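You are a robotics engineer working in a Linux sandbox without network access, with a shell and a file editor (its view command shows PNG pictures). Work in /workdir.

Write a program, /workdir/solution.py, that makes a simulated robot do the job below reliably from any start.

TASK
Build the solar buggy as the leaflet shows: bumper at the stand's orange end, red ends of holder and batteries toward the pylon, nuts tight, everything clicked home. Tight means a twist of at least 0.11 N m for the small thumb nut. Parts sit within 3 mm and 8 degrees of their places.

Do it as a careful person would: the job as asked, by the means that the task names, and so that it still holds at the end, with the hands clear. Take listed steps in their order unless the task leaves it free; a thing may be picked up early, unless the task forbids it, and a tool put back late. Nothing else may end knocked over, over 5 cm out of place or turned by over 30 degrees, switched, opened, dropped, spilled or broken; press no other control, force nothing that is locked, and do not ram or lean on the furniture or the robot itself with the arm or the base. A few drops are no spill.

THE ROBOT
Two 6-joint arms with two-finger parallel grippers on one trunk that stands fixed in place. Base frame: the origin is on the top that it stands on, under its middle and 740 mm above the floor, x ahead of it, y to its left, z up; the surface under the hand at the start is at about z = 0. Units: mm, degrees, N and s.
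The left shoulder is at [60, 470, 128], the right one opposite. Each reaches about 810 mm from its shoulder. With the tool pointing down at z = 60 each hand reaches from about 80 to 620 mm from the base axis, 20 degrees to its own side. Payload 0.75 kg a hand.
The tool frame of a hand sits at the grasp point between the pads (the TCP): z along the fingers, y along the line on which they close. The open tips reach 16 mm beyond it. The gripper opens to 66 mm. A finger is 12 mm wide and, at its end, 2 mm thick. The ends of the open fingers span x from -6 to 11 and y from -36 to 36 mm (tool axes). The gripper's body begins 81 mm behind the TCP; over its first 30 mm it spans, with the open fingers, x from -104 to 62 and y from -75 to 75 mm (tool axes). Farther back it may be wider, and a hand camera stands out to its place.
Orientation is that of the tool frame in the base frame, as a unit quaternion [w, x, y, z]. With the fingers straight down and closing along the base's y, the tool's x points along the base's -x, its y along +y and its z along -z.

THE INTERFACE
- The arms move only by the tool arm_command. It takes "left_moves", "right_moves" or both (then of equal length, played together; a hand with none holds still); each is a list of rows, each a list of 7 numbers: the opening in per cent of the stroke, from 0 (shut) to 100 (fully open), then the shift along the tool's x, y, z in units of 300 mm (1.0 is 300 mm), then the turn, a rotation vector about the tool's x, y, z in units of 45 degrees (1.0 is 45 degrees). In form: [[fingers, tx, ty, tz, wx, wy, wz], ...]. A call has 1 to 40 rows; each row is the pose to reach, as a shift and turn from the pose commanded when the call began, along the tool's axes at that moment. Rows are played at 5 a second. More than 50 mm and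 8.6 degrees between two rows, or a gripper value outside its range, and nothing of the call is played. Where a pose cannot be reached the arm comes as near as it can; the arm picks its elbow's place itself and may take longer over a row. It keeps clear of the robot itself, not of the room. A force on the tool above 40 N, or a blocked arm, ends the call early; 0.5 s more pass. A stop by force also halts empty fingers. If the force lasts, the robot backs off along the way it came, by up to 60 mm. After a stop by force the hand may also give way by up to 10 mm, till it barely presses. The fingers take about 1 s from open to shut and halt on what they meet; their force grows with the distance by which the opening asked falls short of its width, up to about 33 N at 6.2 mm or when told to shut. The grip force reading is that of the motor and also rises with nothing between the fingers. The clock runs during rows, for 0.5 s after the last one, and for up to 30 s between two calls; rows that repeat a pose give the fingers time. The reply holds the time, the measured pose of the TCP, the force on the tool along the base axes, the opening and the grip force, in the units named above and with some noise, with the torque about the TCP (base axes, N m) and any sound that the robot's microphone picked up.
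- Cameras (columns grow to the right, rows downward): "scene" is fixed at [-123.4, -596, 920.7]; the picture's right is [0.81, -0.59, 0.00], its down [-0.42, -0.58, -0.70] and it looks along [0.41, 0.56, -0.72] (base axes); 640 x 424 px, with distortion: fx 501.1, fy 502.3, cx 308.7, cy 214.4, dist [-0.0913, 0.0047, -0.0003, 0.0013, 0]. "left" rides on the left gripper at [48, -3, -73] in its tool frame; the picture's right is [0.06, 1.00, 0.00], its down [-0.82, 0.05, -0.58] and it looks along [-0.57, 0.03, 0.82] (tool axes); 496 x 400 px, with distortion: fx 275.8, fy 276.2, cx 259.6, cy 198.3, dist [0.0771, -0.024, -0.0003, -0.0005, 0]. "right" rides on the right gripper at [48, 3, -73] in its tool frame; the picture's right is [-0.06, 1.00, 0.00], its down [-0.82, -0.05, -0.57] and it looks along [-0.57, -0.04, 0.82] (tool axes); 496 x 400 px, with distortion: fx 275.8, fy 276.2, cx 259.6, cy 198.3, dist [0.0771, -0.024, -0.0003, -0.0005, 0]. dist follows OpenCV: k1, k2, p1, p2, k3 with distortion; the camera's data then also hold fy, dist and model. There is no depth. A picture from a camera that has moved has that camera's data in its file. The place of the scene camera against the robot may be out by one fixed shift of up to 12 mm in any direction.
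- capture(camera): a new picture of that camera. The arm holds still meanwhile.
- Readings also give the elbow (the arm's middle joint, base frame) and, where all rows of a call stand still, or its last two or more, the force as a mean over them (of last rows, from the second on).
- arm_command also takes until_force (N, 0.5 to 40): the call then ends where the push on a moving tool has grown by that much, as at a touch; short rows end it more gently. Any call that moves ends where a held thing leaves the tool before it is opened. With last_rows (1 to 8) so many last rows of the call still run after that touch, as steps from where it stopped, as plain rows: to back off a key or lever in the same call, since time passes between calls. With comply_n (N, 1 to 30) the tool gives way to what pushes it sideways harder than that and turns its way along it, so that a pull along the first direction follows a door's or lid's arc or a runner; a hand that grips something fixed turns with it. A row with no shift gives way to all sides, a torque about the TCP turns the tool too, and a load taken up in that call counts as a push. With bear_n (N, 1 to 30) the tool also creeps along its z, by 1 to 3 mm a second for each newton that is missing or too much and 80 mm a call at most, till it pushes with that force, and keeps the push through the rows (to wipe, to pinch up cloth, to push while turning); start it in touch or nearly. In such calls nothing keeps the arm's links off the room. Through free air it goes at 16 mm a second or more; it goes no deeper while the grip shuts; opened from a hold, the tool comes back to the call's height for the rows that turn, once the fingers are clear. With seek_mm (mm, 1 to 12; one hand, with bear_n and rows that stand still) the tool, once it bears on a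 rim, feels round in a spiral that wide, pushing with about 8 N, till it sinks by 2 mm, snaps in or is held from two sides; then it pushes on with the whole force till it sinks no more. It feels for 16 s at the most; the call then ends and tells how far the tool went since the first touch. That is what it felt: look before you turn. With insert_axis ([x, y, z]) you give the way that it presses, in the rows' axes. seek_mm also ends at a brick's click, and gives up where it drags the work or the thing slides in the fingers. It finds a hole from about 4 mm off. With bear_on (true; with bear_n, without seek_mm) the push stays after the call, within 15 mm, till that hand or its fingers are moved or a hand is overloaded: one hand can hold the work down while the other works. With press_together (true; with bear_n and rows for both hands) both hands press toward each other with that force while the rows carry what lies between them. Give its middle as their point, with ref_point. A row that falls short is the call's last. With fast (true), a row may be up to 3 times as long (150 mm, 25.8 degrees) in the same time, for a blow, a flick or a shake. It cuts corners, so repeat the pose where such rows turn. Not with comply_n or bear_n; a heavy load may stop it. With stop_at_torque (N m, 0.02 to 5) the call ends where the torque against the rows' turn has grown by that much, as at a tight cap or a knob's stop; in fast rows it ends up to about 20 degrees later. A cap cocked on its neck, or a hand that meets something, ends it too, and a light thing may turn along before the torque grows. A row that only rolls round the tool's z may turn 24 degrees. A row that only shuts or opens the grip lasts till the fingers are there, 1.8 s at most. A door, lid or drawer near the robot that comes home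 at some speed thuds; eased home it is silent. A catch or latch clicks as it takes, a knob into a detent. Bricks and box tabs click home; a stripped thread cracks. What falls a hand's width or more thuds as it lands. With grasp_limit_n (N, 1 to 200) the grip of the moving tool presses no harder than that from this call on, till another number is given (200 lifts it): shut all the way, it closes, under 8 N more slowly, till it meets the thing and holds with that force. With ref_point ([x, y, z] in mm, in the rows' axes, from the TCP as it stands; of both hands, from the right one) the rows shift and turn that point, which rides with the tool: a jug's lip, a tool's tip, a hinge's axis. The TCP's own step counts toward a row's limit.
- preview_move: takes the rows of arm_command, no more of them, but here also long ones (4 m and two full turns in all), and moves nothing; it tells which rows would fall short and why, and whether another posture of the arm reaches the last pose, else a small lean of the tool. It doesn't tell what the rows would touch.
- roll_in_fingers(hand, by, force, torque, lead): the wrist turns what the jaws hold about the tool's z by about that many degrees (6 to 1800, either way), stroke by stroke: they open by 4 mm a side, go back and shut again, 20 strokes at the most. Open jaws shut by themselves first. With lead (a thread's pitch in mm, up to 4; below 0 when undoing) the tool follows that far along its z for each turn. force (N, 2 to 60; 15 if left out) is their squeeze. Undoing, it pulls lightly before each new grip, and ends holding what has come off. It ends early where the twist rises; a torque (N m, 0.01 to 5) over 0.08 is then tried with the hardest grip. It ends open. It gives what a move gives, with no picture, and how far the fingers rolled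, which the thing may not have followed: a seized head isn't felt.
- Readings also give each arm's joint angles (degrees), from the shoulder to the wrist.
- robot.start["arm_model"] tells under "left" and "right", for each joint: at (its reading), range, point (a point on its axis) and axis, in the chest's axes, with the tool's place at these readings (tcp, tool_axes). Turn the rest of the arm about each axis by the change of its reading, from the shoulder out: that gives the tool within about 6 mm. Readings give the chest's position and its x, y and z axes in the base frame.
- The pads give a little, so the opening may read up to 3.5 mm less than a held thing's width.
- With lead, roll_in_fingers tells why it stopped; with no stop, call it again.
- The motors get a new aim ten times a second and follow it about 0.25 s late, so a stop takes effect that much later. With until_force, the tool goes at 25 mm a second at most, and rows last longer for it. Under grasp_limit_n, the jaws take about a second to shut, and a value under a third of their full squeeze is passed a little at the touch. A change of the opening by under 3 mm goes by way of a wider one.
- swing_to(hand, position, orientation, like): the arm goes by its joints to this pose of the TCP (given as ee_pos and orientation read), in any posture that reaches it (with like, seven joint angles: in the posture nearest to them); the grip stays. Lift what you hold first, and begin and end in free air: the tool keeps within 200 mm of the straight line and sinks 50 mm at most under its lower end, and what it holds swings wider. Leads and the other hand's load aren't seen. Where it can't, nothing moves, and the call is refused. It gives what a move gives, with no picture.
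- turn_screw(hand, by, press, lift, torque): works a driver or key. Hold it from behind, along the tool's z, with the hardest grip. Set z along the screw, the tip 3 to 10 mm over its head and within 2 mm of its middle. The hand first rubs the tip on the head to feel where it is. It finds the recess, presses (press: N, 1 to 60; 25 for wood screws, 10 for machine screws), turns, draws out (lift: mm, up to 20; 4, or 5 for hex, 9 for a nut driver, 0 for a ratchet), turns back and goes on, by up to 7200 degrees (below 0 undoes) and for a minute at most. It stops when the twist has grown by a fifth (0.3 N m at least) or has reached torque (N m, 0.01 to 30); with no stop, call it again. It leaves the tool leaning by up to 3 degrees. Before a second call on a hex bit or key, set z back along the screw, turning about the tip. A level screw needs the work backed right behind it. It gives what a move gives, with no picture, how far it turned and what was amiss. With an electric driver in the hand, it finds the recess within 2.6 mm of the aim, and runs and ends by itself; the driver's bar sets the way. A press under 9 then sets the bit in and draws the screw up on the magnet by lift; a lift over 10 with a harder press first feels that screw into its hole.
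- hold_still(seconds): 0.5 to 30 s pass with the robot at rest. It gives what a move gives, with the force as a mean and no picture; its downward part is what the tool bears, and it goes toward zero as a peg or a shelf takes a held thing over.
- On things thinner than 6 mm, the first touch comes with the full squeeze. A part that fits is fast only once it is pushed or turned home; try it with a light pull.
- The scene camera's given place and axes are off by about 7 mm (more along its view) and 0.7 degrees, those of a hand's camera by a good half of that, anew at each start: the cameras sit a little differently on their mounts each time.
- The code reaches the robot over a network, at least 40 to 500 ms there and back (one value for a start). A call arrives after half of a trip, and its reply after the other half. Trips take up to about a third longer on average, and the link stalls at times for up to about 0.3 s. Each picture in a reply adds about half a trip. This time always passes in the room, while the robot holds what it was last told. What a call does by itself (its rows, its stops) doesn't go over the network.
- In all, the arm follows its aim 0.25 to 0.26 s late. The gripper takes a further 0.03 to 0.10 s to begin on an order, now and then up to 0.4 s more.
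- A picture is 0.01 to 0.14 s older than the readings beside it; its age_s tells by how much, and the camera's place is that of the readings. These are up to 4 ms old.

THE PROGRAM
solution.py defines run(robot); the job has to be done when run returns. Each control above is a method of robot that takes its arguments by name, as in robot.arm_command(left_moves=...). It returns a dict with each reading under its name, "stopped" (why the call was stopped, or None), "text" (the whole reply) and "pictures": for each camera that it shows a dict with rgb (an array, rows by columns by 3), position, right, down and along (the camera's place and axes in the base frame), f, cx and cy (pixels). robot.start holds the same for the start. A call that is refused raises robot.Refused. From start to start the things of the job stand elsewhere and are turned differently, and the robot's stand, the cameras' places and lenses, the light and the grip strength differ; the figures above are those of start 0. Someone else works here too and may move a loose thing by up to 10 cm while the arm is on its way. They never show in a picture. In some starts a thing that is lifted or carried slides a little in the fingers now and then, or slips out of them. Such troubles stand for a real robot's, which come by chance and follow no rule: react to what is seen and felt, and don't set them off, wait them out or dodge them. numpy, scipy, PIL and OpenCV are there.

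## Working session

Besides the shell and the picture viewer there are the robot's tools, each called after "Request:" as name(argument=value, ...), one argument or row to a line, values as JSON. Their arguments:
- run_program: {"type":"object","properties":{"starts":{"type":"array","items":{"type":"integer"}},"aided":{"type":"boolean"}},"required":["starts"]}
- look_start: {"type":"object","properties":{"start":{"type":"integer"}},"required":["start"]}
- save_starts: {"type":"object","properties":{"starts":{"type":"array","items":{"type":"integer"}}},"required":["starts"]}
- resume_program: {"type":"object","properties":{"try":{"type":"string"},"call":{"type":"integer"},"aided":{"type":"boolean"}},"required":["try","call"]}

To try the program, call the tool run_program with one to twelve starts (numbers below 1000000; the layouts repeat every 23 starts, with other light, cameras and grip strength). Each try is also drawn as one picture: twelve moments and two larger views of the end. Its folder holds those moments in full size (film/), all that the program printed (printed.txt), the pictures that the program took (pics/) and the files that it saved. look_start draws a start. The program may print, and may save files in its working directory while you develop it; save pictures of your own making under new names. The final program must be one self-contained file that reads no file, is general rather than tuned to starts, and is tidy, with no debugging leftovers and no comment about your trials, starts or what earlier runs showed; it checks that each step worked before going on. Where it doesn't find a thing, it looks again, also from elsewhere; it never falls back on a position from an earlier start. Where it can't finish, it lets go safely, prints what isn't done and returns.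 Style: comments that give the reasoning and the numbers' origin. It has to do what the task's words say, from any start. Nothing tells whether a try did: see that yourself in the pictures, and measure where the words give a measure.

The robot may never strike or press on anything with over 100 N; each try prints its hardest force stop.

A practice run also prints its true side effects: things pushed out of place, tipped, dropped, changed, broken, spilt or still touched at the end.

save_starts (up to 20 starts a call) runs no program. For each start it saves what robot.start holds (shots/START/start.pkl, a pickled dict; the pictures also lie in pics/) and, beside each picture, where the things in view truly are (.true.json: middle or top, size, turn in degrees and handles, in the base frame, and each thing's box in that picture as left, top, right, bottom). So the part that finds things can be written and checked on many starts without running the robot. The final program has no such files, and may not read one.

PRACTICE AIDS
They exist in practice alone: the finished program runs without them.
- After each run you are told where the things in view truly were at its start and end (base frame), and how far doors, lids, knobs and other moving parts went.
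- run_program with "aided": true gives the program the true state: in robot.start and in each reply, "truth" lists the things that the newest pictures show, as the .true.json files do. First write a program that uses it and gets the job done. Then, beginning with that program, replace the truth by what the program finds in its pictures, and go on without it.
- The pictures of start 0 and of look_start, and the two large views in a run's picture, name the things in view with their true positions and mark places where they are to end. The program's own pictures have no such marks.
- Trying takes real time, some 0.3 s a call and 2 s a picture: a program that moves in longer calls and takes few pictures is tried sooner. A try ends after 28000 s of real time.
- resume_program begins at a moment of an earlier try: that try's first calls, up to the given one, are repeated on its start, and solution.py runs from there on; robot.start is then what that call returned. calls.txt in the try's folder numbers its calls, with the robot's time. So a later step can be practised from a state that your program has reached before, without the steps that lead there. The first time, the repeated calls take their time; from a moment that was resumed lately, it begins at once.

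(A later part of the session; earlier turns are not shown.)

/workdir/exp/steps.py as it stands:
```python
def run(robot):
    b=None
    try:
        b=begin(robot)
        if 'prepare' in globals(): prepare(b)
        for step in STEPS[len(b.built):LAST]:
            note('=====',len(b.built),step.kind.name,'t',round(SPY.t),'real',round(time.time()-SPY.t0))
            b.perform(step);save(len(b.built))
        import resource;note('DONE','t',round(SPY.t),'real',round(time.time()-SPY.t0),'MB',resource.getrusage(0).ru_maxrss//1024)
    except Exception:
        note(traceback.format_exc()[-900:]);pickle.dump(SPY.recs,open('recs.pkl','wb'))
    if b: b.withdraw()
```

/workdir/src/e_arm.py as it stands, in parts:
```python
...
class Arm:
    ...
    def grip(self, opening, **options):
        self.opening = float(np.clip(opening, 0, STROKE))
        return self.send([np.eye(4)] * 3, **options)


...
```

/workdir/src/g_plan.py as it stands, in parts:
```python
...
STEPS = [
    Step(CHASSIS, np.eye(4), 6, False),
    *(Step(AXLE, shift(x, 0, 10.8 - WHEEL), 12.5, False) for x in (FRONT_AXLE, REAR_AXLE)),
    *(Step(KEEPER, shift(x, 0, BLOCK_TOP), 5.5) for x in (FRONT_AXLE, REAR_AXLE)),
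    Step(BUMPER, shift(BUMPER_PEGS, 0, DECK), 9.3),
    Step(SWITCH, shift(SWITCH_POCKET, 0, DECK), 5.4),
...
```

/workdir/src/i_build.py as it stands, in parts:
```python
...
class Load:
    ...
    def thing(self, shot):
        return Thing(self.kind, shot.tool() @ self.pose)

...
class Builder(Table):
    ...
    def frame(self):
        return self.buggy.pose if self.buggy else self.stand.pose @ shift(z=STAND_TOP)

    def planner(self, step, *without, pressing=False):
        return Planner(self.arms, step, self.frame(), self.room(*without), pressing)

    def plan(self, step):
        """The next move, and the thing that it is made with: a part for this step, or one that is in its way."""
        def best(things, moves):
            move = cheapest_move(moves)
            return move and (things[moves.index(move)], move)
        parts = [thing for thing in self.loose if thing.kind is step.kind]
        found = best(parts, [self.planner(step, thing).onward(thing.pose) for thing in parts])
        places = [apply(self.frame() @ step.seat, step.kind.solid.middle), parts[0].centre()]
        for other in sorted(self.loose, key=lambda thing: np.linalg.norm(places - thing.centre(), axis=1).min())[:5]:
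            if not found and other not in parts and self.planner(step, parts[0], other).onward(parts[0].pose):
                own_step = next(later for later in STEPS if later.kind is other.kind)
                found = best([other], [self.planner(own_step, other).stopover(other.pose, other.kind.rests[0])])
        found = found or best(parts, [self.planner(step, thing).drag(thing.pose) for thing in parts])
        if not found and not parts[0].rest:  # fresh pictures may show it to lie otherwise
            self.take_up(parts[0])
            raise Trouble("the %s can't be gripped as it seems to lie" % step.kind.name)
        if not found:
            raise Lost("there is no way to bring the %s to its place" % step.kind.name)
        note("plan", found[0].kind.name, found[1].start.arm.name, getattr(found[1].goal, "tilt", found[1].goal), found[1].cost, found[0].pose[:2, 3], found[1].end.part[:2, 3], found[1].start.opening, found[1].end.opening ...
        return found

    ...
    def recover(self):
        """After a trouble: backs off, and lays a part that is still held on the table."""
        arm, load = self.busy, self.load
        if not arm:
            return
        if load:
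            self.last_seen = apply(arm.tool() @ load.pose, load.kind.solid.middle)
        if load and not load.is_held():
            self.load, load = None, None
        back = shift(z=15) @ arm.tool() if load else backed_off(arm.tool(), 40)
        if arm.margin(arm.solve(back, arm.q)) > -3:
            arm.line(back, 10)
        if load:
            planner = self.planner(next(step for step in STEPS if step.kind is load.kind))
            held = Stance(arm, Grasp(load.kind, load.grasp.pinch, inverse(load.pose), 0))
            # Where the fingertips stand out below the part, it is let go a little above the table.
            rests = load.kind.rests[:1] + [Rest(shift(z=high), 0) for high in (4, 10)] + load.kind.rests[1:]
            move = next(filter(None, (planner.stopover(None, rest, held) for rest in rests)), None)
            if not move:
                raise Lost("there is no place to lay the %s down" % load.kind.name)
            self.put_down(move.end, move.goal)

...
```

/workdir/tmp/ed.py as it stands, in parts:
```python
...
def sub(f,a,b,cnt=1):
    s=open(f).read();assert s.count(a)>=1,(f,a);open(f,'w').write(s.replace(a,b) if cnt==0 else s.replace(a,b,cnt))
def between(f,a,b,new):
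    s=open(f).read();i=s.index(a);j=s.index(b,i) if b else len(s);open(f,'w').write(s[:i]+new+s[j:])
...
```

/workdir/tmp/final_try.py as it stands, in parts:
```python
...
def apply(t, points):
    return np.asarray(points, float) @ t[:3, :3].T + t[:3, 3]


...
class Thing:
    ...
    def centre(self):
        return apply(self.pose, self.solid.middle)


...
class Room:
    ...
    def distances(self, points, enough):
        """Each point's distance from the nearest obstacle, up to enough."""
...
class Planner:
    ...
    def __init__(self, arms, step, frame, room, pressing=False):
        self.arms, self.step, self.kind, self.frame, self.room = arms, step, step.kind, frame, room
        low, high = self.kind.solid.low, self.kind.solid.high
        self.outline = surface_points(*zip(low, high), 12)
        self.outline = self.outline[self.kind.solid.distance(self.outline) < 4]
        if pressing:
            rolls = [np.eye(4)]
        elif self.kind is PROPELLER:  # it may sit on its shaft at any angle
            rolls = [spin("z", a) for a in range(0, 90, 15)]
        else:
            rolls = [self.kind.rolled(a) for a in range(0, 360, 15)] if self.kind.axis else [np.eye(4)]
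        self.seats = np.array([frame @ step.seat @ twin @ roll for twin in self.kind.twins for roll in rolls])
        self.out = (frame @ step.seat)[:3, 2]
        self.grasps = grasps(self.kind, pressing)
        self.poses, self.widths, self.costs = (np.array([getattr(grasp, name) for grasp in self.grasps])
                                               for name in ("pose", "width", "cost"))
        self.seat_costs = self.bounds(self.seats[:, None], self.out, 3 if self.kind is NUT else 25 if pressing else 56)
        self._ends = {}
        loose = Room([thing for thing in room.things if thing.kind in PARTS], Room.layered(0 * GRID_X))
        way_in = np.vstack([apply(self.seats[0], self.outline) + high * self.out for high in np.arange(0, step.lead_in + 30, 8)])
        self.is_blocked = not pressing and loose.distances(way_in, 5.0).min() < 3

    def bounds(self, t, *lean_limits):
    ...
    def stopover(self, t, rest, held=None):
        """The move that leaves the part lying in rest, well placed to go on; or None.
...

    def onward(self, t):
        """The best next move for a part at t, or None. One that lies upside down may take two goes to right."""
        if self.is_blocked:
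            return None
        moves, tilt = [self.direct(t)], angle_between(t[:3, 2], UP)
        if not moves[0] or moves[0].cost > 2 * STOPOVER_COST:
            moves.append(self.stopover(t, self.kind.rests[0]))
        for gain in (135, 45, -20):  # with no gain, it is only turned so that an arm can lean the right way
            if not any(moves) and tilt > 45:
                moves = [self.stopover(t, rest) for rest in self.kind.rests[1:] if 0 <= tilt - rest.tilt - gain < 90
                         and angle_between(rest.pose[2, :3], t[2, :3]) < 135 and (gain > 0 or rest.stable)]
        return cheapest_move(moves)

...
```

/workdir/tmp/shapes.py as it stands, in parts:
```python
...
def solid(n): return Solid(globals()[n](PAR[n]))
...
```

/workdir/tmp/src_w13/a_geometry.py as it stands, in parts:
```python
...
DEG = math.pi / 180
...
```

```bash
cd /workdir; cat src/h_table.py; cat tmp/x6.py; cat tmp/ed.py; cat build.py
```

```text
# ----------------------------------------------------------------- the table

# Hand poses for a look at the whole table: x, y to the arm's own side, z, heading and tilt.
SURVEY = ((260, 400, 240, 0, 5), (130, 210, 250, 0, 5), (270, 200, 250, 0, 5), (400, 230, 250, 0, 5),
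          (490, 330, 240, 0, -8), (420, 380, 240, 70, 0), (420, 300, 230, -80, 5), (380, 150, 210, -90, 5),
          (230, 170, 230, -90, 5), (300, 90, 190, -150, 0), (200, 330, 220, -100, 10))
PARK = (250, 400, 240, 0, 0)
CARRY_HEIGHT = 20.0  # of a carried part's underside
LIKELY = 0.3  # the likeness from which a candidate is taken to be the part


class Lost(Exception):
    """The job can't go on."""


def hand_pose(arm, x, y, z, yaw, tilt):
    return on_table(x, arm.side * y, arm.side * yaw, z) @ spin("y", tilt) @ DOWN


class Table:
    """Knows where everything is, and takes the hands about between the things."""

    def __init__(self, robot):
        self.robot = robot
        self.arms = [Arm(robot, name) for name in ("left", "right")]
        self.stand = self.buggy = None
        self.leaflets, self.loose, self.layers = [], [], Room.layered(0 * GRID_X)
        self.busy, self.tried = None, []

    def things(self, *without):
        return [thing for thing in [self.stand, self.buggy] + self.leaflets + self.loose if thing and thing not in without]

    def room(self, *without):
        wall = [Thing(WALL, shift(x=np.mean([thing.pose[0, 3] for thing in self.leaflets])))] if self.leaflets else []
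        return Room(self.things(*without) + [ROBOT] + wall, self.layers, self.tried)

    def picture(self, arm):
        return self.robot.capture(camera=arm.name)["pictures"][arm.name]

    def look(self, arm, gap=0.0):
        return Shot(arm, arm.q, max(arm.gap, gap), self.picture(arm))

    def survey(self):
        """Looks at the whole table, calibrates cameras and arms on what it sees, and charts the parts."""
        for arm in self.arms:
            arm.take(self.robot.hold_still(seconds=0.5))
            arm.glide(arm.solve(hand_pose(arm, *PARK)))
        for offset in (0, 25, -25):  # each further round of looks is taken from elsewhere
            shots = []
            for arm in self.arms:
                taken = []
                for view in SURVEY:
                    arm.glide(arm.solve(shift(y=offset) @ hand_pose(arm, *view)))
                    taken.append((arm.q, self.picture(arm)))
                arm.glide(arm.solve(hand_pose(arm, *PARK)))
                arm.gains, arm.mount, _ = calibrate_camera([picture for _, picture in taken], arm.mount, arm.gap)
                shots += [Shot(arm, q, arm.gap, picture) for q, picture in taken]
            self.stand, chassis = (find_landmark(shots, kind) for kind in (STAND, CHASSIS))
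            if self.stand and chassis:
                return self.chart(shots, chassis)
        raise Lost("the stand or the chassis is nowhere to be seen")

    def chart(self, shots, chassis):
        self.loose = [chassis]
        adjust(self.arms, shots, 6)
        resight(shots, self.things(), self.things(), 3)
        adjust(self.arms, shots)
        self.leaflets = find_leaflets(shots)
        for kind in PARTS[1:]:
            for _ in range(kind.count):
                for likeness, thing in find(shots, kind, self.things())[:1]:
                    if likeness > LIKELY:
                        self.loose.append(thing)
                        resight(shots, [thing], self.things(), 4)
                        adjust(self.arms, shots, 3)
        resight(shots, [self.stand] + self.loose, self.things(), 2)
        adjust(self.arms, shots)
        self.leaflets = find_leaflets(shots)
        self.chart_clutter(shots)

    def chart_clutter(self, shots):
        self.heights = clutter(shots, self.things())
        for thing in self.loose:
            inner, outer, around = (widened(relief([thing]), mm) > 0 for mm in (9, 15, 30))
            note("ring", thing.kind.name, (self.heights[outer & ~inner] > 0).mean()) if (self.heights[outer & ~inner] > 0).mean() > 0.15 else 0  # dev
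            if thing.kind is PANEL:
                self.heights = np.maximum(self.heights, relief([Thing(PANEL_REST, thing.pose)]))
            elif (self.heights[outer & ~inner] > 0).mean() > 0.4:  # with clutter all round it, a part lies on something flat
                thing.pose, thing.rest, self.heights[around] = shift(z=3) @ thing.pose, None, 0
                refine(clear_views(shots, thing, self.things(), 6), thing, self.things())
        self.layers = Room.layered(self.heights)

    def park(self):
        if self.busy:
            self.travel(self.busy, hand_pose(self.busy, *PARK))

    def use(self, arm):
        """One arm works at a time; the other waits at its own side."""
        if self.busy is not arm:
            self.park()
        self.busy, arm.clicked = arm, False

    def shortfall(self, arm, way, load, room):
        """By how much a way through joint positions comes closer to anything than room mm, or than its ends do nearby."""
        hand, things = hand_points(round(arm.opening))[::3], self.room()
        points, extra = np.vstack([hand[:, :3], load]), np.r_[hand[:, 3], np.zeros(len(load))]
        tools = [arm.tool(q) for a, b in zip([arm.q] + way, way)  # the joints' lever arms give a check every 20 mm or less
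                 for q in np.linspace(a, b, 2 + int(np.abs(b - a) @ [450, 450, 400, 200, 250, 100] / 20))[1:]]
        tools, clear = np.array([arm.tool()] + tools), []
        for tool in tools:
            there = apply(tool, points)
            clear.append((np.minimum(things.distances(there, extra + room), there[:, 2]) - extra).min())
        ends = [clear[k] - 1 + 0.25 * np.linalg.norm(tools[:, :3, 3] - tools[k, :3, 3], axis=1) for k in (0, -1)]
        return (np.minimum(np.minimum(*ends), room - 0.1) - clear).max()

    def travel(self, arm, target, load=np.zeros((0, 3))):
        """Takes the hand, with a load given as points in the tool frame, to the target by a clear way."""
        goal = arm.solve(target)
        if arm.margin(goal) < -3:
            raise Trouble("a pose is beyond the %s arm's reach" % arm.name)
        raised, high = np.array([0, -6, 0, 0, 0, 0]) * DEG, arm.solve(hand_pose(arm, 270, 230, 250, 0, 0))
        # From either end the hand may rise by some steps, or draw back from the leaflets.
        outs, ins = ([q + k * raised for k in (0, 1, 2, 4)] + [arm.solve(shift(-80, 0, 40) @ arm.tool(q), q)] for q in (arm.q, goal))
        best = np.inf, None
        for via, (i, j) in itertools.product((0, 1), ((0, 0), (1, 1), (2, 2), (3, 1), (1, 3), (3, 3), (4, 2), (2, 4), (4, 4))):
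            way = [outs[i]] * (i > 0) + [np.r_[high[:5], (arm.q[5] + goal[5]) / 2]] * via + [ins[j]] * (j > 0) + [goal]
            if any(q is None for q in way):
                continue
            best = min(best, (self.shortfall(arm, way, load, 20), way), key=lambda pair: pair[0])
            if best[0] <= 0:
                break
        note("travel", len(best[1]), best[0])  # dev
        if best[0] > 12:
            raise Trouble("there is no clear way for the %s arm" % arm.name)
        for q in best[1]:
            arm.glide(q, rest=2 if q is goal else 0)

    def carry(self, arm, target, load, catches):
        """Like travel, but as low as the things allow, so that a part that slips can't fall far.

        catches: pairs of a seat on the load (tool frame) and a loose part's place. Passing over it, the seat could snap the part up."""
        goal = arm.solve(target)
        ground = np.maximum(widened(np.maximum(relief(self.things()), self.heights), 12) + 12, CARRY_HEIGHT)
        points, shares = np.vstack([hand_points(round(arm.opening))[::3, :3], load]), np.linspace(0, 1, 25)
        for turned in (shares, shares ** 3, 1 - (1 - shares) ** 3) if goal is not None else ():  # it may have to turn late, or early
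            ways = []
            for bow in (0, 35, -35, 70, -70, 120, -120):
                tools = np.array([arm.tool(arm.q + (goal - arm.q) * share) for share in turned])
                here, there = tools[[0, -1], :3, 3]
                tools[:, :3, 3] = here + np.outer(shares, there - here) + np.outer(np.sin(math.pi * shares), bow * unit(np.cross(UP, there - here)))
                hand = points @ tools[:, :3, :3].transpose(0, 2, 1) + tools[:, None, :3, 3]
                least = tools[:, 2, 3] + (height_at(ground, hand) - hand[..., 2]).max(1)
                least[[0, -1]] = np.maximum(least[[0, -1]], [here[2], there[2]])
                run = np.r_[0, np.cumsum(np.linalg.norm(np.diff(tools[:, :2, 3], axis=0), axis=1))]
                tools[:, 2, 3] = (least - np.abs(run - run[:, None])).max(1)  # it climbs and sinks at 45 degrees
                if arm.margin(arm.roughly(tools)).min() > -2:
                    snags = any(np.linalg.norm((tools[:, :2] @ [*seat, 1]) - place[:2], axis=1).min() < 18 for seat, place in catches)
                    ways.append(((tools[:, 2, 3] - least.min() + 15).mean() * (run[-1] + 100) * (10 if snags else 1), tools))
            for _, tools in sorted(ways, key=lambda pair: pair[0])[:3]:
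                way = [arm.solve(tool) for tool in tools] + [goal]
                if (min(map(arm.margin, way)) > -3 and np.abs(np.diff(way, axis=0)).max() < 1
                        and self.shortfall(arm, way[:-1], load, 6) <= 0 and self.shortfall(arm, way, load, 3) <= 0):
                    note("carry", tools[::4, 2, 3].round(), target[2, 3], path=tools[:, :3, 3])  # dev
                    # The lagging arm cuts corners, so the legs that lead straight up and down beside things are made apart.
                    for leg, speed in ((way[:1], 15), (way[1:-1], 28), (way[-1:], 10)):
                        if np.abs(leg[-1] - arm.q).max() > 0.5 * DEG:
                            arm.follow(leg, speed)
                    return
        self.travel(arm, target, load)

    def look_around(self, point, distance):
        """Four pictures of a place from well different sides."""
        room, options = self.room(), {arm: [] for arm in self.arms}
        for arm, yaw, tilt in itertools.product(self.arms, range(0, 360, 30), (-25, -10, 5, 20, 35)):
            axes = (spin("z", yaw) @ DOWN @ spin("y", -tilt))[:3, :3]
            ray = axes @ (-0.31, 0, 0.95)  # through the upper half of the picture, which the fingers leave free
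            tool = pose(point - distance * ray - axes @ arm.mount[:3, 3], axes)
            if ray[2] < -0.75 and arm.margin(arm.roughly(tool)) > 4 and room.hand_clearance(tool, STROKE, 25) > 20:
                options[arm].append((tool, ray))
        arm = max(self.arms, key=lambda a: len(options[a]))
        chosen = sorted(options[arm], key=lambda option: option[1][2])[:1]
        while len(chosen) < min(4, len(options[arm])):
            chosen.append(max(options[arm], key=lambda option: min(angle_between(option[1], ray) for _, ray in chosen)))
        return self.tour(arm, sorted((tool for tool, _ in chosen), key=lambda tool: arm.roughly(tool)[5]))

    def tour(self, arm, tools):
        self.use(arm)
        arm.opening, shots = STROKE, []
        for tool in tools:
            self.travel(arm, tool)
            shots.append(self.look(arm))
        return shots

    def search(self, kind, near):
        """Finds a part that isn't where it was: round the place near, else on the whole table.

        With no such place, the survey has overlooked the part, and so has charted it as clutter."""
        known, shots = self.things() + [ROBOT], [] if near is None else self.look_around(np.r_[near[:2], 10], 270)
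        heights = self.heights * (near is not None)
        likeness, thing = locate(shots, kind, known, heights, near)
        if likeness < 0.45:
            for arm in self.arms:
                shots += self.tour(arm, [shift(20, 20) @ hand_pose(arm, *view) for view in SURVEY])
            likeness, thing = locate(shots, kind, known, heights)
        if thing:
            shots += self.look_around(thing.centre(), 165 + kind.solid.radius / 2)
            likeness, thing = locate(shots, kind, known, heights, thing.centre())
        note("search", kind.name, likeness, thing and (thing.centre().round(), round(angle_between(thing.pose[:3, 2], UP)), bool(thing.rest)), found=thing and thing.pose, name=kind.name, shots=[(s.arm.name, s.q, s.n) for s in shots], known=dump(self))  # dev
        if likeness < LIKELY:
            raise Lost("the %s is nowhere to be seen" % kind.name)
        thing.was_sought = True
        self.loose.append(thing)
        if near is None:
            self.chart_clutter(shots)
from w1 import *
CH=pickle.load(open('chart.pkl','rb'))
def world(k):
    rb=Rb(k);arms=[Arm(rb,n) for n in ('left','right')];E,TW,TH,L,H=CH[k]
    for a,e in zip(arms,E):a.errors=e
    return arms,[Thing(KINDS[n],p,*([None] if n=='battery' and p[2,3]>1 else [])) for n,p in TH],[Thing(leaflet(w),p) for w,p in L],Room.layered(H)
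def builder(k):
    b=Builder.__new__(Builder);b.arms,things,b.leaflets,b.layers=world(k);b.heights=CH[k][4];b.stand,b.loose=things[0],things[1:];b.buggy=b.busy=b.load=None;b.built=[];b.tried=[]
    return b
def play(b,step):
    txt=''
    for _ in range(5):
        try: th,m=b.plan(step)
        except (Lost,Trouble): return txt+'NO',False
        b.loose.remove(th);txt+=('' if th.kind is step.kind else f'[{th.kind.name[:3]}]')+f'{m.start.arm.name[0]}{m.cost:.0f}'
        if m.goal=='seat': b.assemble(b.built+[(step,inverse(b.frame())@m.end.part)]);return txt,True
        txt+='~' if m.goal=='drag' else '>' if m.goal.tilt<1 else f'/{m.goal.tilt:.0f}/'
        b.loose.append(Thing(th.kind,m.end.part,th.rest) if m.goal=='drag' else Thing(th.kind,m.end.part,m.goal) if m.goal.stable else Thing(th.kind,on_table(*m.end.part[:2,3],17),th.kind.rests[0]))
    return txt+'LOOP',False
def job(k):
    b=builder(k);txt='';t0=time.time()
    for step in STEPS:
        s,ok=play(b,step);txt+=f' {step.kind.name[:3]}:{s}'
        if not ok: b.loose.remove(max([t for t in b.loose if t.kind is step.kind],key=lambda t:t.pose[0,3]));b.assemble(b.built+[(step,step.seat)])
    print(k,round(time.time()-t0),txt,flush=True)
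if __name__=='__main__':
    multiprocessing.Pool(2).map(job,list(map(int,sys.argv[1:])) or range(20),1)
import os;os.chdir('/workdir')
def sub(f,a,b,cnt=1):
    s=open(f).read();assert s.count(a)>=1,(f,a);open(f,'w').write(s.replace(a,b) if cnt==0 else s.replace(a,b,cnt))
def between(f,a,b,new):
    s=open(f).read();i=s.index(a);j=s.index(b,i) if b else len(s);open(f,'w').write(s[:i]+new+s[j:])
A,B,C,D,E,F,G,H,I=['src/'+n+'.py' for n in 'a_geometry b_solids c_parts d_vision e_arm f_world g_plan h_table i_build'.split()]
"""build.py                       -> final solution (dev lines stripped)
build.py exp/x.py [last] [run state]  -> dev solution, optionally resuming from runs/<run>/state_<state>.pkl"""
import glob,sys,re,pickle,zlib,base64
src=''.join(open(f).read() for f in sorted(glob.glob('src/[a-y]_*.py')))
if len(sys.argv)==1:
    src=open('src/_head.py').read()+src+open('src/z_run.py').read()
    src=''.join(l for l in src.splitlines(True) if not l.rstrip().endswith('# dev'))
else:
    state=None
    if len(sys.argv)>3:
        state={}
        for run in sys.argv[3].split(','):
            d=sorted(glob.glob(f'runs/{run}'))[0];raw=open(d+f'/state_{sys.argv[4]}.pkl','rb').read()
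            state[int(d.split('start')[-1])]=base64.b64encode(zlib.compress(raw));print(d,'resume call',pickle.loads(raw)['n'])
    src+=f'\nSTATE={state!r}\nLAST={int(sys.argv[2]) if len(sys.argv)>2 else 99}\n'+open('exp/dev.py').read()+open(sys.argv[1]).read()
open('solution.py','w').write(src);compile(src,'s','exec')
```

```bash
cd /workdir/tmp; cp -r ../src src_w14; cat > e141.py <<'EOF'
from ed import *
sub(G,"        self.is_blocked = not pressing and loose.distances(way_in, 5.0).min() < 3\n",
      "        self.clearance = np.inf if pressing else loose.distances(way_in, 12.0).min()\n")
sub(G,'''    def onward(self, t):
        """The best next move for a part at t, or None. One that lies upside down may take two goes to right."""
        if self.is_blocked:
''','''    def onward(self, t, margin):
        """The best next move for a part at t, or None. One that lies upside down may take two goes to right.

        margin: by how much its way into the seat has to clear the loose parts."""
        if self.clearance < margin:
''')
between(I,"        found = best(parts, [self.planner(step, thing).onward(thing.pose) for thing in parts])\n","        found = found or best(parts, [self.planner(step, thing).drag",
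'''        places, found = [apply(self.frame() @ step.seat, step.kind.solid.middle), parts[0].centre()], None
        neighbours = sorted(self.loose, key=lambda thing: np.linalg.norm(places - thing.centre(), axis=1).min())[:5]
        # Places are known to 3 mm. If it can be had, there is also room for the part to sit askew by 2.5 degrees.
        for margin in (3 + 2.5 * DEG * step.kind.solid.radius, 3):
            found = found or best(parts, [self.planner(step, thing).onward(thing.pose, margin) for thing in parts])
            for other in neighbours:
                if not found and other not in parts and self.planner(step, parts[0], other).onward(parts[0].pose, margin):
                    own_step = next(later for later in STEPS if later.kind is other.kind)
                    found = best([other], [self.planner(own_step, other).stopover(other.pose, other.kind.rests[0])])
''')
sub(I,'''            self.load, load = None, None
''','''            self.load, load = None, None
            arm.grip(arm.gap + 10)  # the tips may still pinch some thinner bit of it
''')
EOF
python3 e141.py; cd /workdir; grep -n "onward\|is_blocked" src/*.py exp/*.py tmp/dry.py tmp/w1.py; python3 build.py exp/steps.py 99; cd tmp; cat w1.py | head -20; export OMP_NUM_THREADS=1 OPENBLAS_NUM_THREADS=1; time python3 x6.py 2 4 11 14 16 17
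```

```text
src/g_plan.py:406:    def onward(self, t, margin):
src/i_build.py:105:            found = found or best(parts, [self.planner(step, thing).onward(thing.pose, margin) for thing in parts])
src/i_build.py:107:                if not found and other not in parts and self.planner(step, parts[0], other).onward(parts[0].pose, margin):
exp/prop2.py:5:        P=b.planner(step,thing);mv=P.onward(thing.pose);b.pick(thing,mv.start);b.put_down(mv.end,mv.goal)
from data import *
C=pickle.load(open('cams.pkl','rb'))
def setup(k):
    rb,log=survey(k);arms=[Arm(rb,n) for n in ('left','right')];A={a.name:a for a in arms}
    for a in arms: a.gains,a.mount=C[k,a.name]
    return arms,[Shot(A[h],q,66,p) for h,q,p in log]
if __name__=='__main__':
  for k in map(int,sys.argv[1:]):
    arms,shots=setup(k);t0=time.time();ims=[]
    for i,s in enumerate(shots):
        items=[];txt=''
        for kind in (STAND,CHASSIS):
            for g in guesses(s,kind):
                if g[0][0]<.45: continue
                cam=s.camera();f=max((fit_from_afar(s.view,kind.solid,inverse(cam)@t,spread(10,3),12) for o,t in g),key=lambda f:f.quality)
                W=cam@f.pose;items.append((kind.solid,f.pose));txt+=f' {g[0][0]:.2f}/{f.quality:.2f}/{f.runs}'
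                print(i,kind.name,round(g[0][0],2),round(f.quality,2),f.runs,W[:3,3],round(heading(W)))
        ims.append(draw(s.view,items,.75,roi=(0,0,496,400),text=f'{i}'+txt))
    print(time.time()-t0);mont(ims,'m.png',5)
def restore(k):
2 42  cha:[pyl]r12>l3 axl:l10 axl:l4 kee:r2 kee:l3 bum:l26>r15 swi:r2 hol:l2 bat:l8 bat:l8 spa:r1 spa:r1 pan:r1 nut:r1 nut:r2 pyl:l1 mot:r5 cli:r5 pro:r13>l2
4 57  cha:[pyl]r11>r6 axl:r2 axl:[bat]l20>l3 kee:l12>r1 kee:l1 bum:l26>r15 swi:r2 hol:l22~l17>r2 bat:r8 bat:l18>r8 spa:r1 spa:r1 pan:r1 nut:r1 nut:r1 pyl:r2 mot:r5 cli:r5 pro:r11>l1
11 42  cha:r7 axl:[pyl]r11>r2 axl:l4 kee:r2 kee:l1 bum:l26>r14 swi:r2 hol:l2 bat:l8 bat:l10 spa:r1 spa:l1 pan:r1 nut:r1 nut:r11>l1 pyl:l1 mot:r6 cli:r9 pro:r12>l1
14 42  cha:l3 axl:r2 axl:l3 kee:l1 kee:l1 bum:l26>r15 swi:r3 hol:l15>l2 bat:l9 bat:l9 spa:l1 spa:r3 pan:r2 nut:r1 nut:l3 pyl:r7 mot:l9 cli:l7 pro:r14>l2
16 54  cha:r3 axl:r8 axl:l4 kee:r8 kee:l1 bum:l26>r15 swi:r13>r2 hol:l2 bat:r8 bat:l19>r9 spa:r1 spa:r1 pan:r1 nut:r1 nut:r1 pyl:r1 mot:r5 cli:r4 pro:r13>l1
17 45  cha:[pyl]r11>r4 axl:r2 axl:l4 kee:l12>r1 kee:l19>l1 bum:l26>r15 swi:r2 hol:l5 bat:l9 bat:l19>r8 spa:r1 spa:r1 pan:r1 nut:r1 nut:r1 pyl:r1 mot:r5 cli:r16>l4 pro:r12>l2
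real	2m24.495s
user	4m38.145s
sys	0m0.259s
```

```bash
cd /workdir/tmp; export OMP_NUM_THREADS=1 OPENBLAS_NUM_THREADS=1; (time python3 dry.py 17) 2>&1 | tail -12; cd /workdir; python3 build.py; wc -l solution.py; grep -n -i -E "trial|\btry [0-9]|start [0-9]|layout|earlier|\bruns? (show|had)|truth|SPY|note\(|debug|open\(|pickle|imwrite|TODO|# dev" solution.py; python3 -m pyflakes solution.py 2>&1 | head; sed -n 1,30p solution.py
```

```text
625    ! snap 
625 press 11 [0 0 0] True
627 opened [0. 0. 0.] 33.00
629 base 0.80 100 [0. 0. 0.] [0. 0. 0.]
629 seated 0.80 100 [0. 0. 0.]
629 DONE t 1220 real 69 MB 250
629 travel 1 -0.10
 481 1225

real	1m10.060s
user	1m8.557s
sys	0m0.182s
2756 solution.py
python3.13: No module named pyflakes
"""Builds the solar buggy on its stand, in the leaflet's order.

1. Both hand cameras survey the table. Solid models of the parts are fitted to the pictures, and the same fits
   calibrate the cameras' mounts and the arms' joint zeros.
2. For each step a planner picks an arm and a grasp that leave the fingers room at both ends. Where there is none,
   the part is first laid down anew, righted or dragged, or what is in the way is put aside.
3. The part is measured in the fingers and lined up on a picture that shows both it and the buggy. A step counts
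   as done on the catch's click, on the depth reached, or on the nut's torque.
4. A part that has been moved or has slipped is looked for, in any pose, and the step is tried afresh.
"""
import collections
import contextlib
import functools
import itertools
import math

import cv2
import numpy as np
from scipy.ndimage import gaussian_filter
from scipy.spatial import ConvexHull
from scipy.spatial import KDTree
from scipy.spatial.transform import Rotation

# ------------------------------------------------------------------ geometry
# A pose is a 4 x 4 matrix in mm. A twist is (shift in mm, rotation vector in
# radians), both along the axes of the pose that it changes.

DEG = math.pi / 180
UP = np.array([0, 0, 1.0])
```

```bash
cd /workdir; cat src/a_geometry.py src/c_parts.py | cut -c1-190
```

```text
import collections
import contextlib
import functools
import itertools
import math

import cv2
import numpy as np
from scipy.ndimage import gaussian_filter
from scipy.spatial import ConvexHull
from scipy.spatial import KDTree
from scipy.spatial.transform import Rotation

# ------------------------------------------------------------------ geometry
# A pose is a 4 x 4 matrix in mm. A twist is (shift in mm, rotation vector in
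# radians), both along the axes of the pose that it changes.

DEG = math.pi / 180
UP = np.array([0, 0, 1.0])


def unit(v):
    v = np.asarray(v, float)
    return v / np.maximum(np.linalg.norm(v, axis=-1, keepdims=True), 1e-12)


def turn(rotvec):
    return cv2.Rodrigues(np.asarray(rotvec, float))[0]


def rotvec(matrix):
    return Rotation.from_matrix(matrix[:3, :3]).as_rotvec()


def pose(position=(0, 0, 0), axes=None):
    out = np.eye(4)
    out[:3, 3] = position
    if axes is not None:
        out[:3, :3] = axes
    return out


def shift(x=0.0, y=0.0, z=0.0):
    return pose((x, y, z))


def spin(axis, degrees):
    return pose(axes=turn(np.eye(3)["xyz".index(axis)] * degrees * DEG))


def inverse(t):
    return pose(-t[:3, :3].T @ t[:3, 3], t[:3, :3].T)


def apply(t, points):
    return np.asarray(points, float) @ t[:3, :3].T + t[:3, 3]


def twisted(t, twist):
    return t @ pose(twist[:3], turn(twist[3:]))


def twist_between(a, b):
    d = inverse(a) @ b
    return np.r_[d[:3, 3], rotvec(d)]


def carry_twist(t):
    """Maps a twist of a frame to the twist of a second one fixed in it at t."""
    r, (x, y, z) = t[:3, :3].T, t[:3, 3]
    out = np.zeros((6, 6))
    out[:3, :3] = out[3:, 3:] = r
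    out[:3, 3:] = -r @ np.array([[0, -z, y], [z, 0, -x], [-y, x, 0]])
    return out


def spread(mm, degrees):
    """Covariance of a twist from its standard deviations."""
    return np.diag(np.r_[np.ones(3) * mm, np.ones(3) * degrees * DEG] ** 2)


def tipping(a, b):
    """The least rotation that takes direction a to direction b."""
    axis = np.cross(a, b)
    return pose(axes=turn((unit(axis) if axis.any() else np.eye(3)[0]) * angle_between(a, b) * DEG))


def heading(t):
    return math.degrees(math.atan2(t[1, 0], t[0, 0]))


def on_table(x, y, yaw, z=0.0):
    return shift(x, y, z) @ spin("z", yaw)


def angle_between(a, b):
    return math.degrees(math.acos(np.clip(unit(a) @ unit(b), -1, 1)))


# --------------------------------------------------------------------- parts
# Sizes in mm, measured from close pictures of the kit. Each part's origin is the
# middle of its underside, with x toward the bumper once it is built in.

# A finger is a wedge: rows of (z, x from, x to, thickness) in the tool frame.
FINGER = [(16, -1.4, 8.6, 2), (-20, -14.4, 16, 17.5), (-48, -25.3, 30.7, 23), (-66, -30.3, 34.7, 24)]


class Rest:
    """A way to be on the table. From one that isn't stable, the part falls over until it is tilted by falls_to."""

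    def __init__(self, t, falls_to=None):
        self.pose, self.stable = t, falls_to is None
        self.tilt = angle_between(t[:3, 2], UP) if self.stable else falls_to


class Kind:
    """colours: the paints that tell it apart, the plainest first. symmetry: the least turn about its z that leaves it
    the same (0: any). raised: how high it is laid out. rolls: the axis of a part that may lie rolled by any angle.
    reversible: it is the same upside down."""

    def __init__(self, name, pieces, colours, symmetry, count=1, raised=0.0, rolls=None, reversible=False):
        self.name, self.solid, self.colours, self.count = name, Solid(pieces), colours.split(), count
        self.pieces, self.symmetry, self.reversible = pieces, symmetry, reversible
        self.rests = [Rest(np.eye(4))]
        self.laid_out = Rest(shift(z=raised)) if raised else self.rests[0]
        self.twins = [spin("z", angle) for angle in range(0, 360, symmetry or 360)]
        self.axis = "z" if symmetry == 0 else rolls

    def set_down(self, down):
        """The pose in which it touches the table with this direction of its own downward."""
        tipped = tipping(down, -UP)
        x, y, _ = apply(tipped, self.solid.middle)
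        return shift(-x, -y, -apply(tipped, self.solid.corners)[:, 2].min()) @ tipped

    def may_lie(self, downs, tips_about=(0, 90), within=18):
        """Adds a stable rest on the hull's largest face toward each direction, and the unstable rests that lead out of
        these: leaning, about level axes at the given headings, 10 degrees or more past the point of balance."""
        hull = ConvexHull(self.solid.corners)
        corners = hull.points[hull.simplices]
        areas = np.linalg.norm(np.cross(corners[:, 1] - corners[:, 0], corners[:, 2] - corners[:, 0]), axis=1)
        for down in downs:
            facing = hull.equations[:, :3] @ down > math.cos(within * DEG)
            self.rests.append(Rest(self.set_down(hull.equations[np.argmax(areas * facing), :3])))
        volumes = self.solid.halves.prod(1)
        mass_centre = volumes @ self.solid.frames[:, :3, 3] / volumes.sum()
        for yaw in tips_about:
            circle = np.array([(spin("z", yaw) @ spin("x", angle))[:3, :3] @ -UP for angle in range(360)])
            height = (circle @ (hull.points - mass_centre).T).max(1)

            def settled(angle):
                lower = min((angle + step for step in (0, -1, 1)), key=lambda a: height[a % 360])
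                return angle % 360 if lower == angle else settled(lower)
            for angle in range(0, 360, 10):
                end = settled(angle - 10)
                if end == settled(angle + 10) and angle_between(circle[angle], circle[end]) > 8 and circle[end, 2] < 0.5:
                    self.rests.append(Rest(self.set_down(circle[angle]), angle_between(circle[end], -UP)))

    def right_way_up(self, t):
        middle = self.solid.middle * [0, 0, 1]
        return t @ pose(middle) @ spin("x", 180) @ pose(-middle) if self.reversible and t[2, 2] < 0 else t

    def rolled(self, degrees):
        """A turn about the axis of a round part."""
        through = self.solid.middle * [0, 0, 1]
        return pose(through) @ spin(self.axis, degrees) @ pose(-through)

    def nearest_twin(self, t, reference):
        """Of the poses that look like t, the one nearest the reference."""
        options = [t @ twin for twin in self.twins]
        if self.axis:
            i, j = np.roll([1, 2, 0], -"xyz".index(self.axis))[:2]
            offs = [option[:3, :3].T @ reference[:3, :3] for option in options]
            options = [option @ self.rolled(math.atan2(r[j, i] - r[i, j], r[i, i] + r[j, j]) / DEG)
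                       for option, r in zip(options, offs)]
        return max(options, key=lambda option: (option[:3, :3] * reference[:3, :3]).sum())


def pocket(x, half_x, half_y, top):
    """Its rim is bevelled inside, which leads a part in from about 1.5 mm off."""
    walls = [piece for thick, z in ((2.1, top - 1.4), (0.9, top))
             for piece in mirrored(box((half_x - thick, half_x), half_y, (DECK, z), "teal"), "x")
             + mirrored(box(half_x - thick, (half_y - thick, half_y), (DECK, z), "teal"), "y")]
    return moved(walls, shift(x))


DECK, BLOCK_TOP, POST_TOP, STAND_TOP = 3.9, 17.9, 55.0, 20.0
FRONT_AXLE, REAR_AXLE, BUMPER_PEGS, SWITCH_POCKET, PYLON_POCKET, BAY, POST = 85.5, -96.5, 107.4, 60.2, -68.6, -2.6, 42.0

AXLE_BLOCKS = (mirrored(box((3.2, 11.9), (20, 28), (DECK, BLOCK_TOP), "teal") + box((0, 3.2), (20, 28), (DECK, 9), "teal"), "xy")
               + rod("z", (8, 24), (BLOCK_TOP, 23.4), 1.8, "teal") + rod("z", (-8, -24), (BLOCK_TOP, 23.4), 1.8, "teal"))
CHASSIS = Kind("chassis", (
    box(116, 29, (0, DECK), "teal") + box((100.1, 114.4), 28.1, (DECK, DECK + 0.04), "orange")
    + mirrored(rod("z", (BUMPER_PEGS, 16), (DECK, 13.2), 2.3, "teal") + box((BAY - 33.7, BAY + 33.7), (26.3, 29), (DECK, 11.7), "teal")
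               + box((-56, 51.8), (8.8, 11.3), (DECK, DECK + 0.04), "orange"), "y")
    + moved(AXLE_BLOCKS, shift(FRONT_AXLE)) + moved(AXLE_BLOCKS, shift(REAR_AXLE))
    + pocket(SWITCH_POCKET, 8.5, 13.7, 9.3) + pocket(PYLON_POCKET, 12.6, 14.8, 11.7)
    + moved(mirrored(rod("z", (20, 0), (DECK, 11.3), 2.3, "teal") + rod("z", (POST, 0), (DECK, 42), 2.5, "teal")
                     + rod("z", (POST, 0), (42, POST_TOP), 2.5, "steel"), "x"), shift(BAY))), "teal orange", 360)


def stand_end(sign, paint):
    return (box((sign * 117.4, sign * 119.5), 32.5, (STAND_TOP, 25.8), paint)
            + mirrored(box((sign * 60, sign * 117.4), (30.5, 32.5), (STAND_TOP, 25.8), paint), "y")
            + box((sign * 119.5, sign * 132.4), 7.8, (0, 2), "steel"))


STAND = Kind("stand", box((-119.5, 90.4), 32.5, (0, STAND_TOP), "wood") + box((90.4, 119.5), 32.5, (0, STAND_TOP), "orange")
             + stand_end(1, "orange") + stand_end(-1, "grey"), "wood orange", 360)
WHEEL = 21.6
AXLE = Kind("axle", moved(rod("y", (0, 0), 17.9, 6, "yellow") + rod("y", (0, 0), 35.9, 1.5, "steel") + mirrored(
    rod("y", (0, 0), (35.9, 45.4), WHEEL, "black") + rod("y", (0, 0), (35.85, 45.45), 15, "yellow"), "y"),
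    shift(z=WHEEL)), "yellow black", 180, count=2, rolls="y")
KEEPER = Kind("keeper", box(12, 28, (0, 10), "blue") + bore(8, 24, 10, 2.1) + bore(-8, -24, 10, 2.1), "blue", 180, count=2)
BUMPER = Kind("bumper", box(7, 28, (0, 14), "orange") + mirrored(bore(0, 16, 14, 2.6), "y"), "orange", 180, reversible=True)
SWITCH = Kind("switch", box(5.9, 10.9, (0, 14.9), "black") + box(4, 7, (14.9, 17.7), "red"), "red black", 180)
HOLDER = Kind("holder", (
    box(29.4, 25, (0, 2.2), "black") + mirrored(box((13.2, 29.4), 7.5, (2.2, 9.1), "black") + bore(20, 0, 9.1, 2.9), "x")
    + mirrored(box((13.1, 29.4), (23, 25), (2.2, 9.1), "black") + box((26, 29.4), (7.5, 23), (2.2, 9.1), "black"), "xy")
    + mirrored(box((26, 29.4), (7.5, 22.6), (9.1, 17.7), "black") + box((-29.4, -26), (7.5, 22.6), (9.1, 17.7), "red")
               + box((-22.2, -13.8), (13.9, 16.3), (2.2, 2.24), "white") + box((-19.2, -16.8), (10.9, 19.3), (2.2, 2.24), "white"), "y")),
    "black red", 360)
BATTERY = Kind("battery", (
    rod("x", (0, 7), (-15.1, 25.2), 7, "green") + rod("x", (0, 7), (-23.7, -15.1), 7, "red") + rod("x", (0, 7), (-24.1, -23.7), 6.7, "green")
    + rod("x", (0, 7), (25.2, 25.24), 6.8, "steel") + rod("x", (0, 7), (-24.14, -24.1), 4.3, "steel")
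    + rod("x", (0, 7), (-25.1, -24.1), 2.5, "steel")), "green red", 360, count=2, rolls="x")
SPACER = Kind("spacer", rod("z", (0, 0), (0, 36), 7, "pink") + bore(0, 0, 36, 2.9), "pink", 0, count=2, reversible=True)
PANEL = Kind("panel", (
    box(52, 27.9, (0, 3.5), "black") + mirrored(bore(POST, 0, 3.5, 3), "x") + box(33.6, 25.2, (3.5, 3.65), "cell")
    + mirrored(box((7.7, 9.3), (1, 24), (3.65, 3.7), "white") + box((24.8, 26.4), (1, 24), (3.65, 3.7), "white"), "xy")),
    "cell", 180, raised=12.0)
NUT = Kind("nut", rod("z", (0, 0), (0, 3.2), 4.5, "orange") + rod("z", (0, 0), (3.2, 13.1), 10.3, "orange") + bore(0, 0, 13.1, 2.8),
           "orange", 0, count=2)
PYLON = Kind("pylon", (
    box(9.9, 11.9, (0, 9.6), "white") + box(6.6, 7.7, (9.6, 57.7), "white") + box(15.8, 14, (57.7, 60.3), "white")
    + mirrored(box((6.5, 15.8), (10.7, 14), (60.3, 65.5), "white") + box((13.1, 15.8), (5.7, 10.7), (60.3, 67), "white"), "xy")),
    "white", 180)


def motor_body(span, paint):
    return box(span, 6.6, (0, 15), paint) + mirrored(rod("x", (2.4, 7.5), span, 7.5, paint), "y")


MOTOR = Kind("motor", (
    motor_body((-12.4, 7.6), "slate") + motor_body((7.6, 12.4), "black") + box((12.4, 14.8), 4.3, (2.7, 12.3), "black")
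    + rod("x", (0, 7.5), (-14.3, -12.4), 3, "slate") + rod("x", (0, 7.5), (-17, -14.3), 3, "brass")
    + rod("x", (0, 7.5), (-23.9, -17), 0.95, "white") + mirrored(box((-5, 1.7), (1.7, 4.1), (15, 15.04), "hole"), "y")),
    "slate black", 360, reversible=True)
CLIP = Kind("clip", box(5.9, 13.5, (15.5, 18.4), "yellow") + mirrored(box(5.9, (10.5, 13.5), (0, 15.5), "yellow"), "y"), "yellow", 180)


BLADE = pose((17.5, 18, 6.2), turn([0.22, 0.1, 0]))  # a blade's middle and slope


def petal(rim):
    """A twisted blade: narrow strips along its rim, and a disc that fills it."""
    pieces, middle = moved(rod("z", (0, 0), 0.5, 11, "purple"), BLADE), BLADE[:3, 3]
    for a, b in zip(np.array(rim), np.array(rim[1:])):
        along, normal = unit(b - a), unit(np.cross(b - a, middle - a))
        pieces += box((0, np.linalg.norm(b - a)), (0, 6.5), 0.5, "purple", pose(a, np.c_[along, np.cross(normal, along), normal]))
    return pieces


PETAL = petal([(9.7, 2, 5.5), (32.8, 5.3, 1.2), (34.1, 9.8, 2), (31.7, 20, 4.7), (27, 28.5, 6.7), (20.3, 34.3, 7.9),
               (13.6, 35.9, 8.2), (8.4, 32.6, 8.3), (4.7, 25.4, 8.4), (1.6, 10.4, 7.8)])
PROPELLER = Kind("propeller", rod("z", (0, 0), (0, 9), 10.5, "purple") + rod("z", (0, 0), (9, 13), 6.5, "purple")
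                 + [piece for k in range(4) for piece in moved(PETAL, spin("z", 90 * k))], "purple", 90)

PANEL_REST = Kind("rest", box(42, 20, (-12, 0), "wood"), "wood", 180)  # it lies hidden under the panel

ON_END, ON_SIDE, UPSIDE_DOWN = [(1, 0, 0), (-1, 0, 0)], [(0, 1, 0), (0, -1, 0)], [(0, 0, 1)]
HUB_ABOVE, HUB_BELOW = 26, 75  # the headings at which the propeller's blades leave most of the hub's wall free
KEEPER.may_lie(ON_END + UPSIDE_DOWN)
BUMPER.may_lie(ON_END, [90])
SWITCH.may_lie(ON_END + ON_SIDE + UPSIDE_DOWN)
HOLDER.may_lie(ON_END + ON_SIDE + UPSIDE_DOWN)
SPACER.may_lie(ON_END[:1], [])
NUT.may_lie(ON_END[:1] + UPSIDE_DOWN, [90])
PYLON.may_lie(ON_END + ON_SIDE, [])
CLIP.may_lie(ON_END + ON_SIDE + UPSIDE_DOWN)
PROPELLER.may_lie(UPSIDE_DOWN, [HUB_BELOW, HUB_BELOW + 90], within=2)

# Large and plain ones first: what they cover can't be mistaken for a later one.
PARTS = [CHASSIS, AXLE, PANEL, PROPELLER, KEEPER, HOLDER, BATTERY, BUMPER, SPACER, NUT, CLIP, SWITCH, PYLON, MOTOR]
LEAFLET_LEAN = 63.0


def leaflet(width):
    """The leaning sheet, its foot plate and room for a prop between them, from the middle of its front edge."""
    lean = spin("y", -LEAFLET_LEAN)
    return Kind("leaflet", box((0, 330), width / 2, (-8, 0), "print", lean) + box((0, 190), width / 2, (0, 3), "print")
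                + box((0, 330), width / 2 - 70, (-130, -8), "print", lean), "paper", 360)
```

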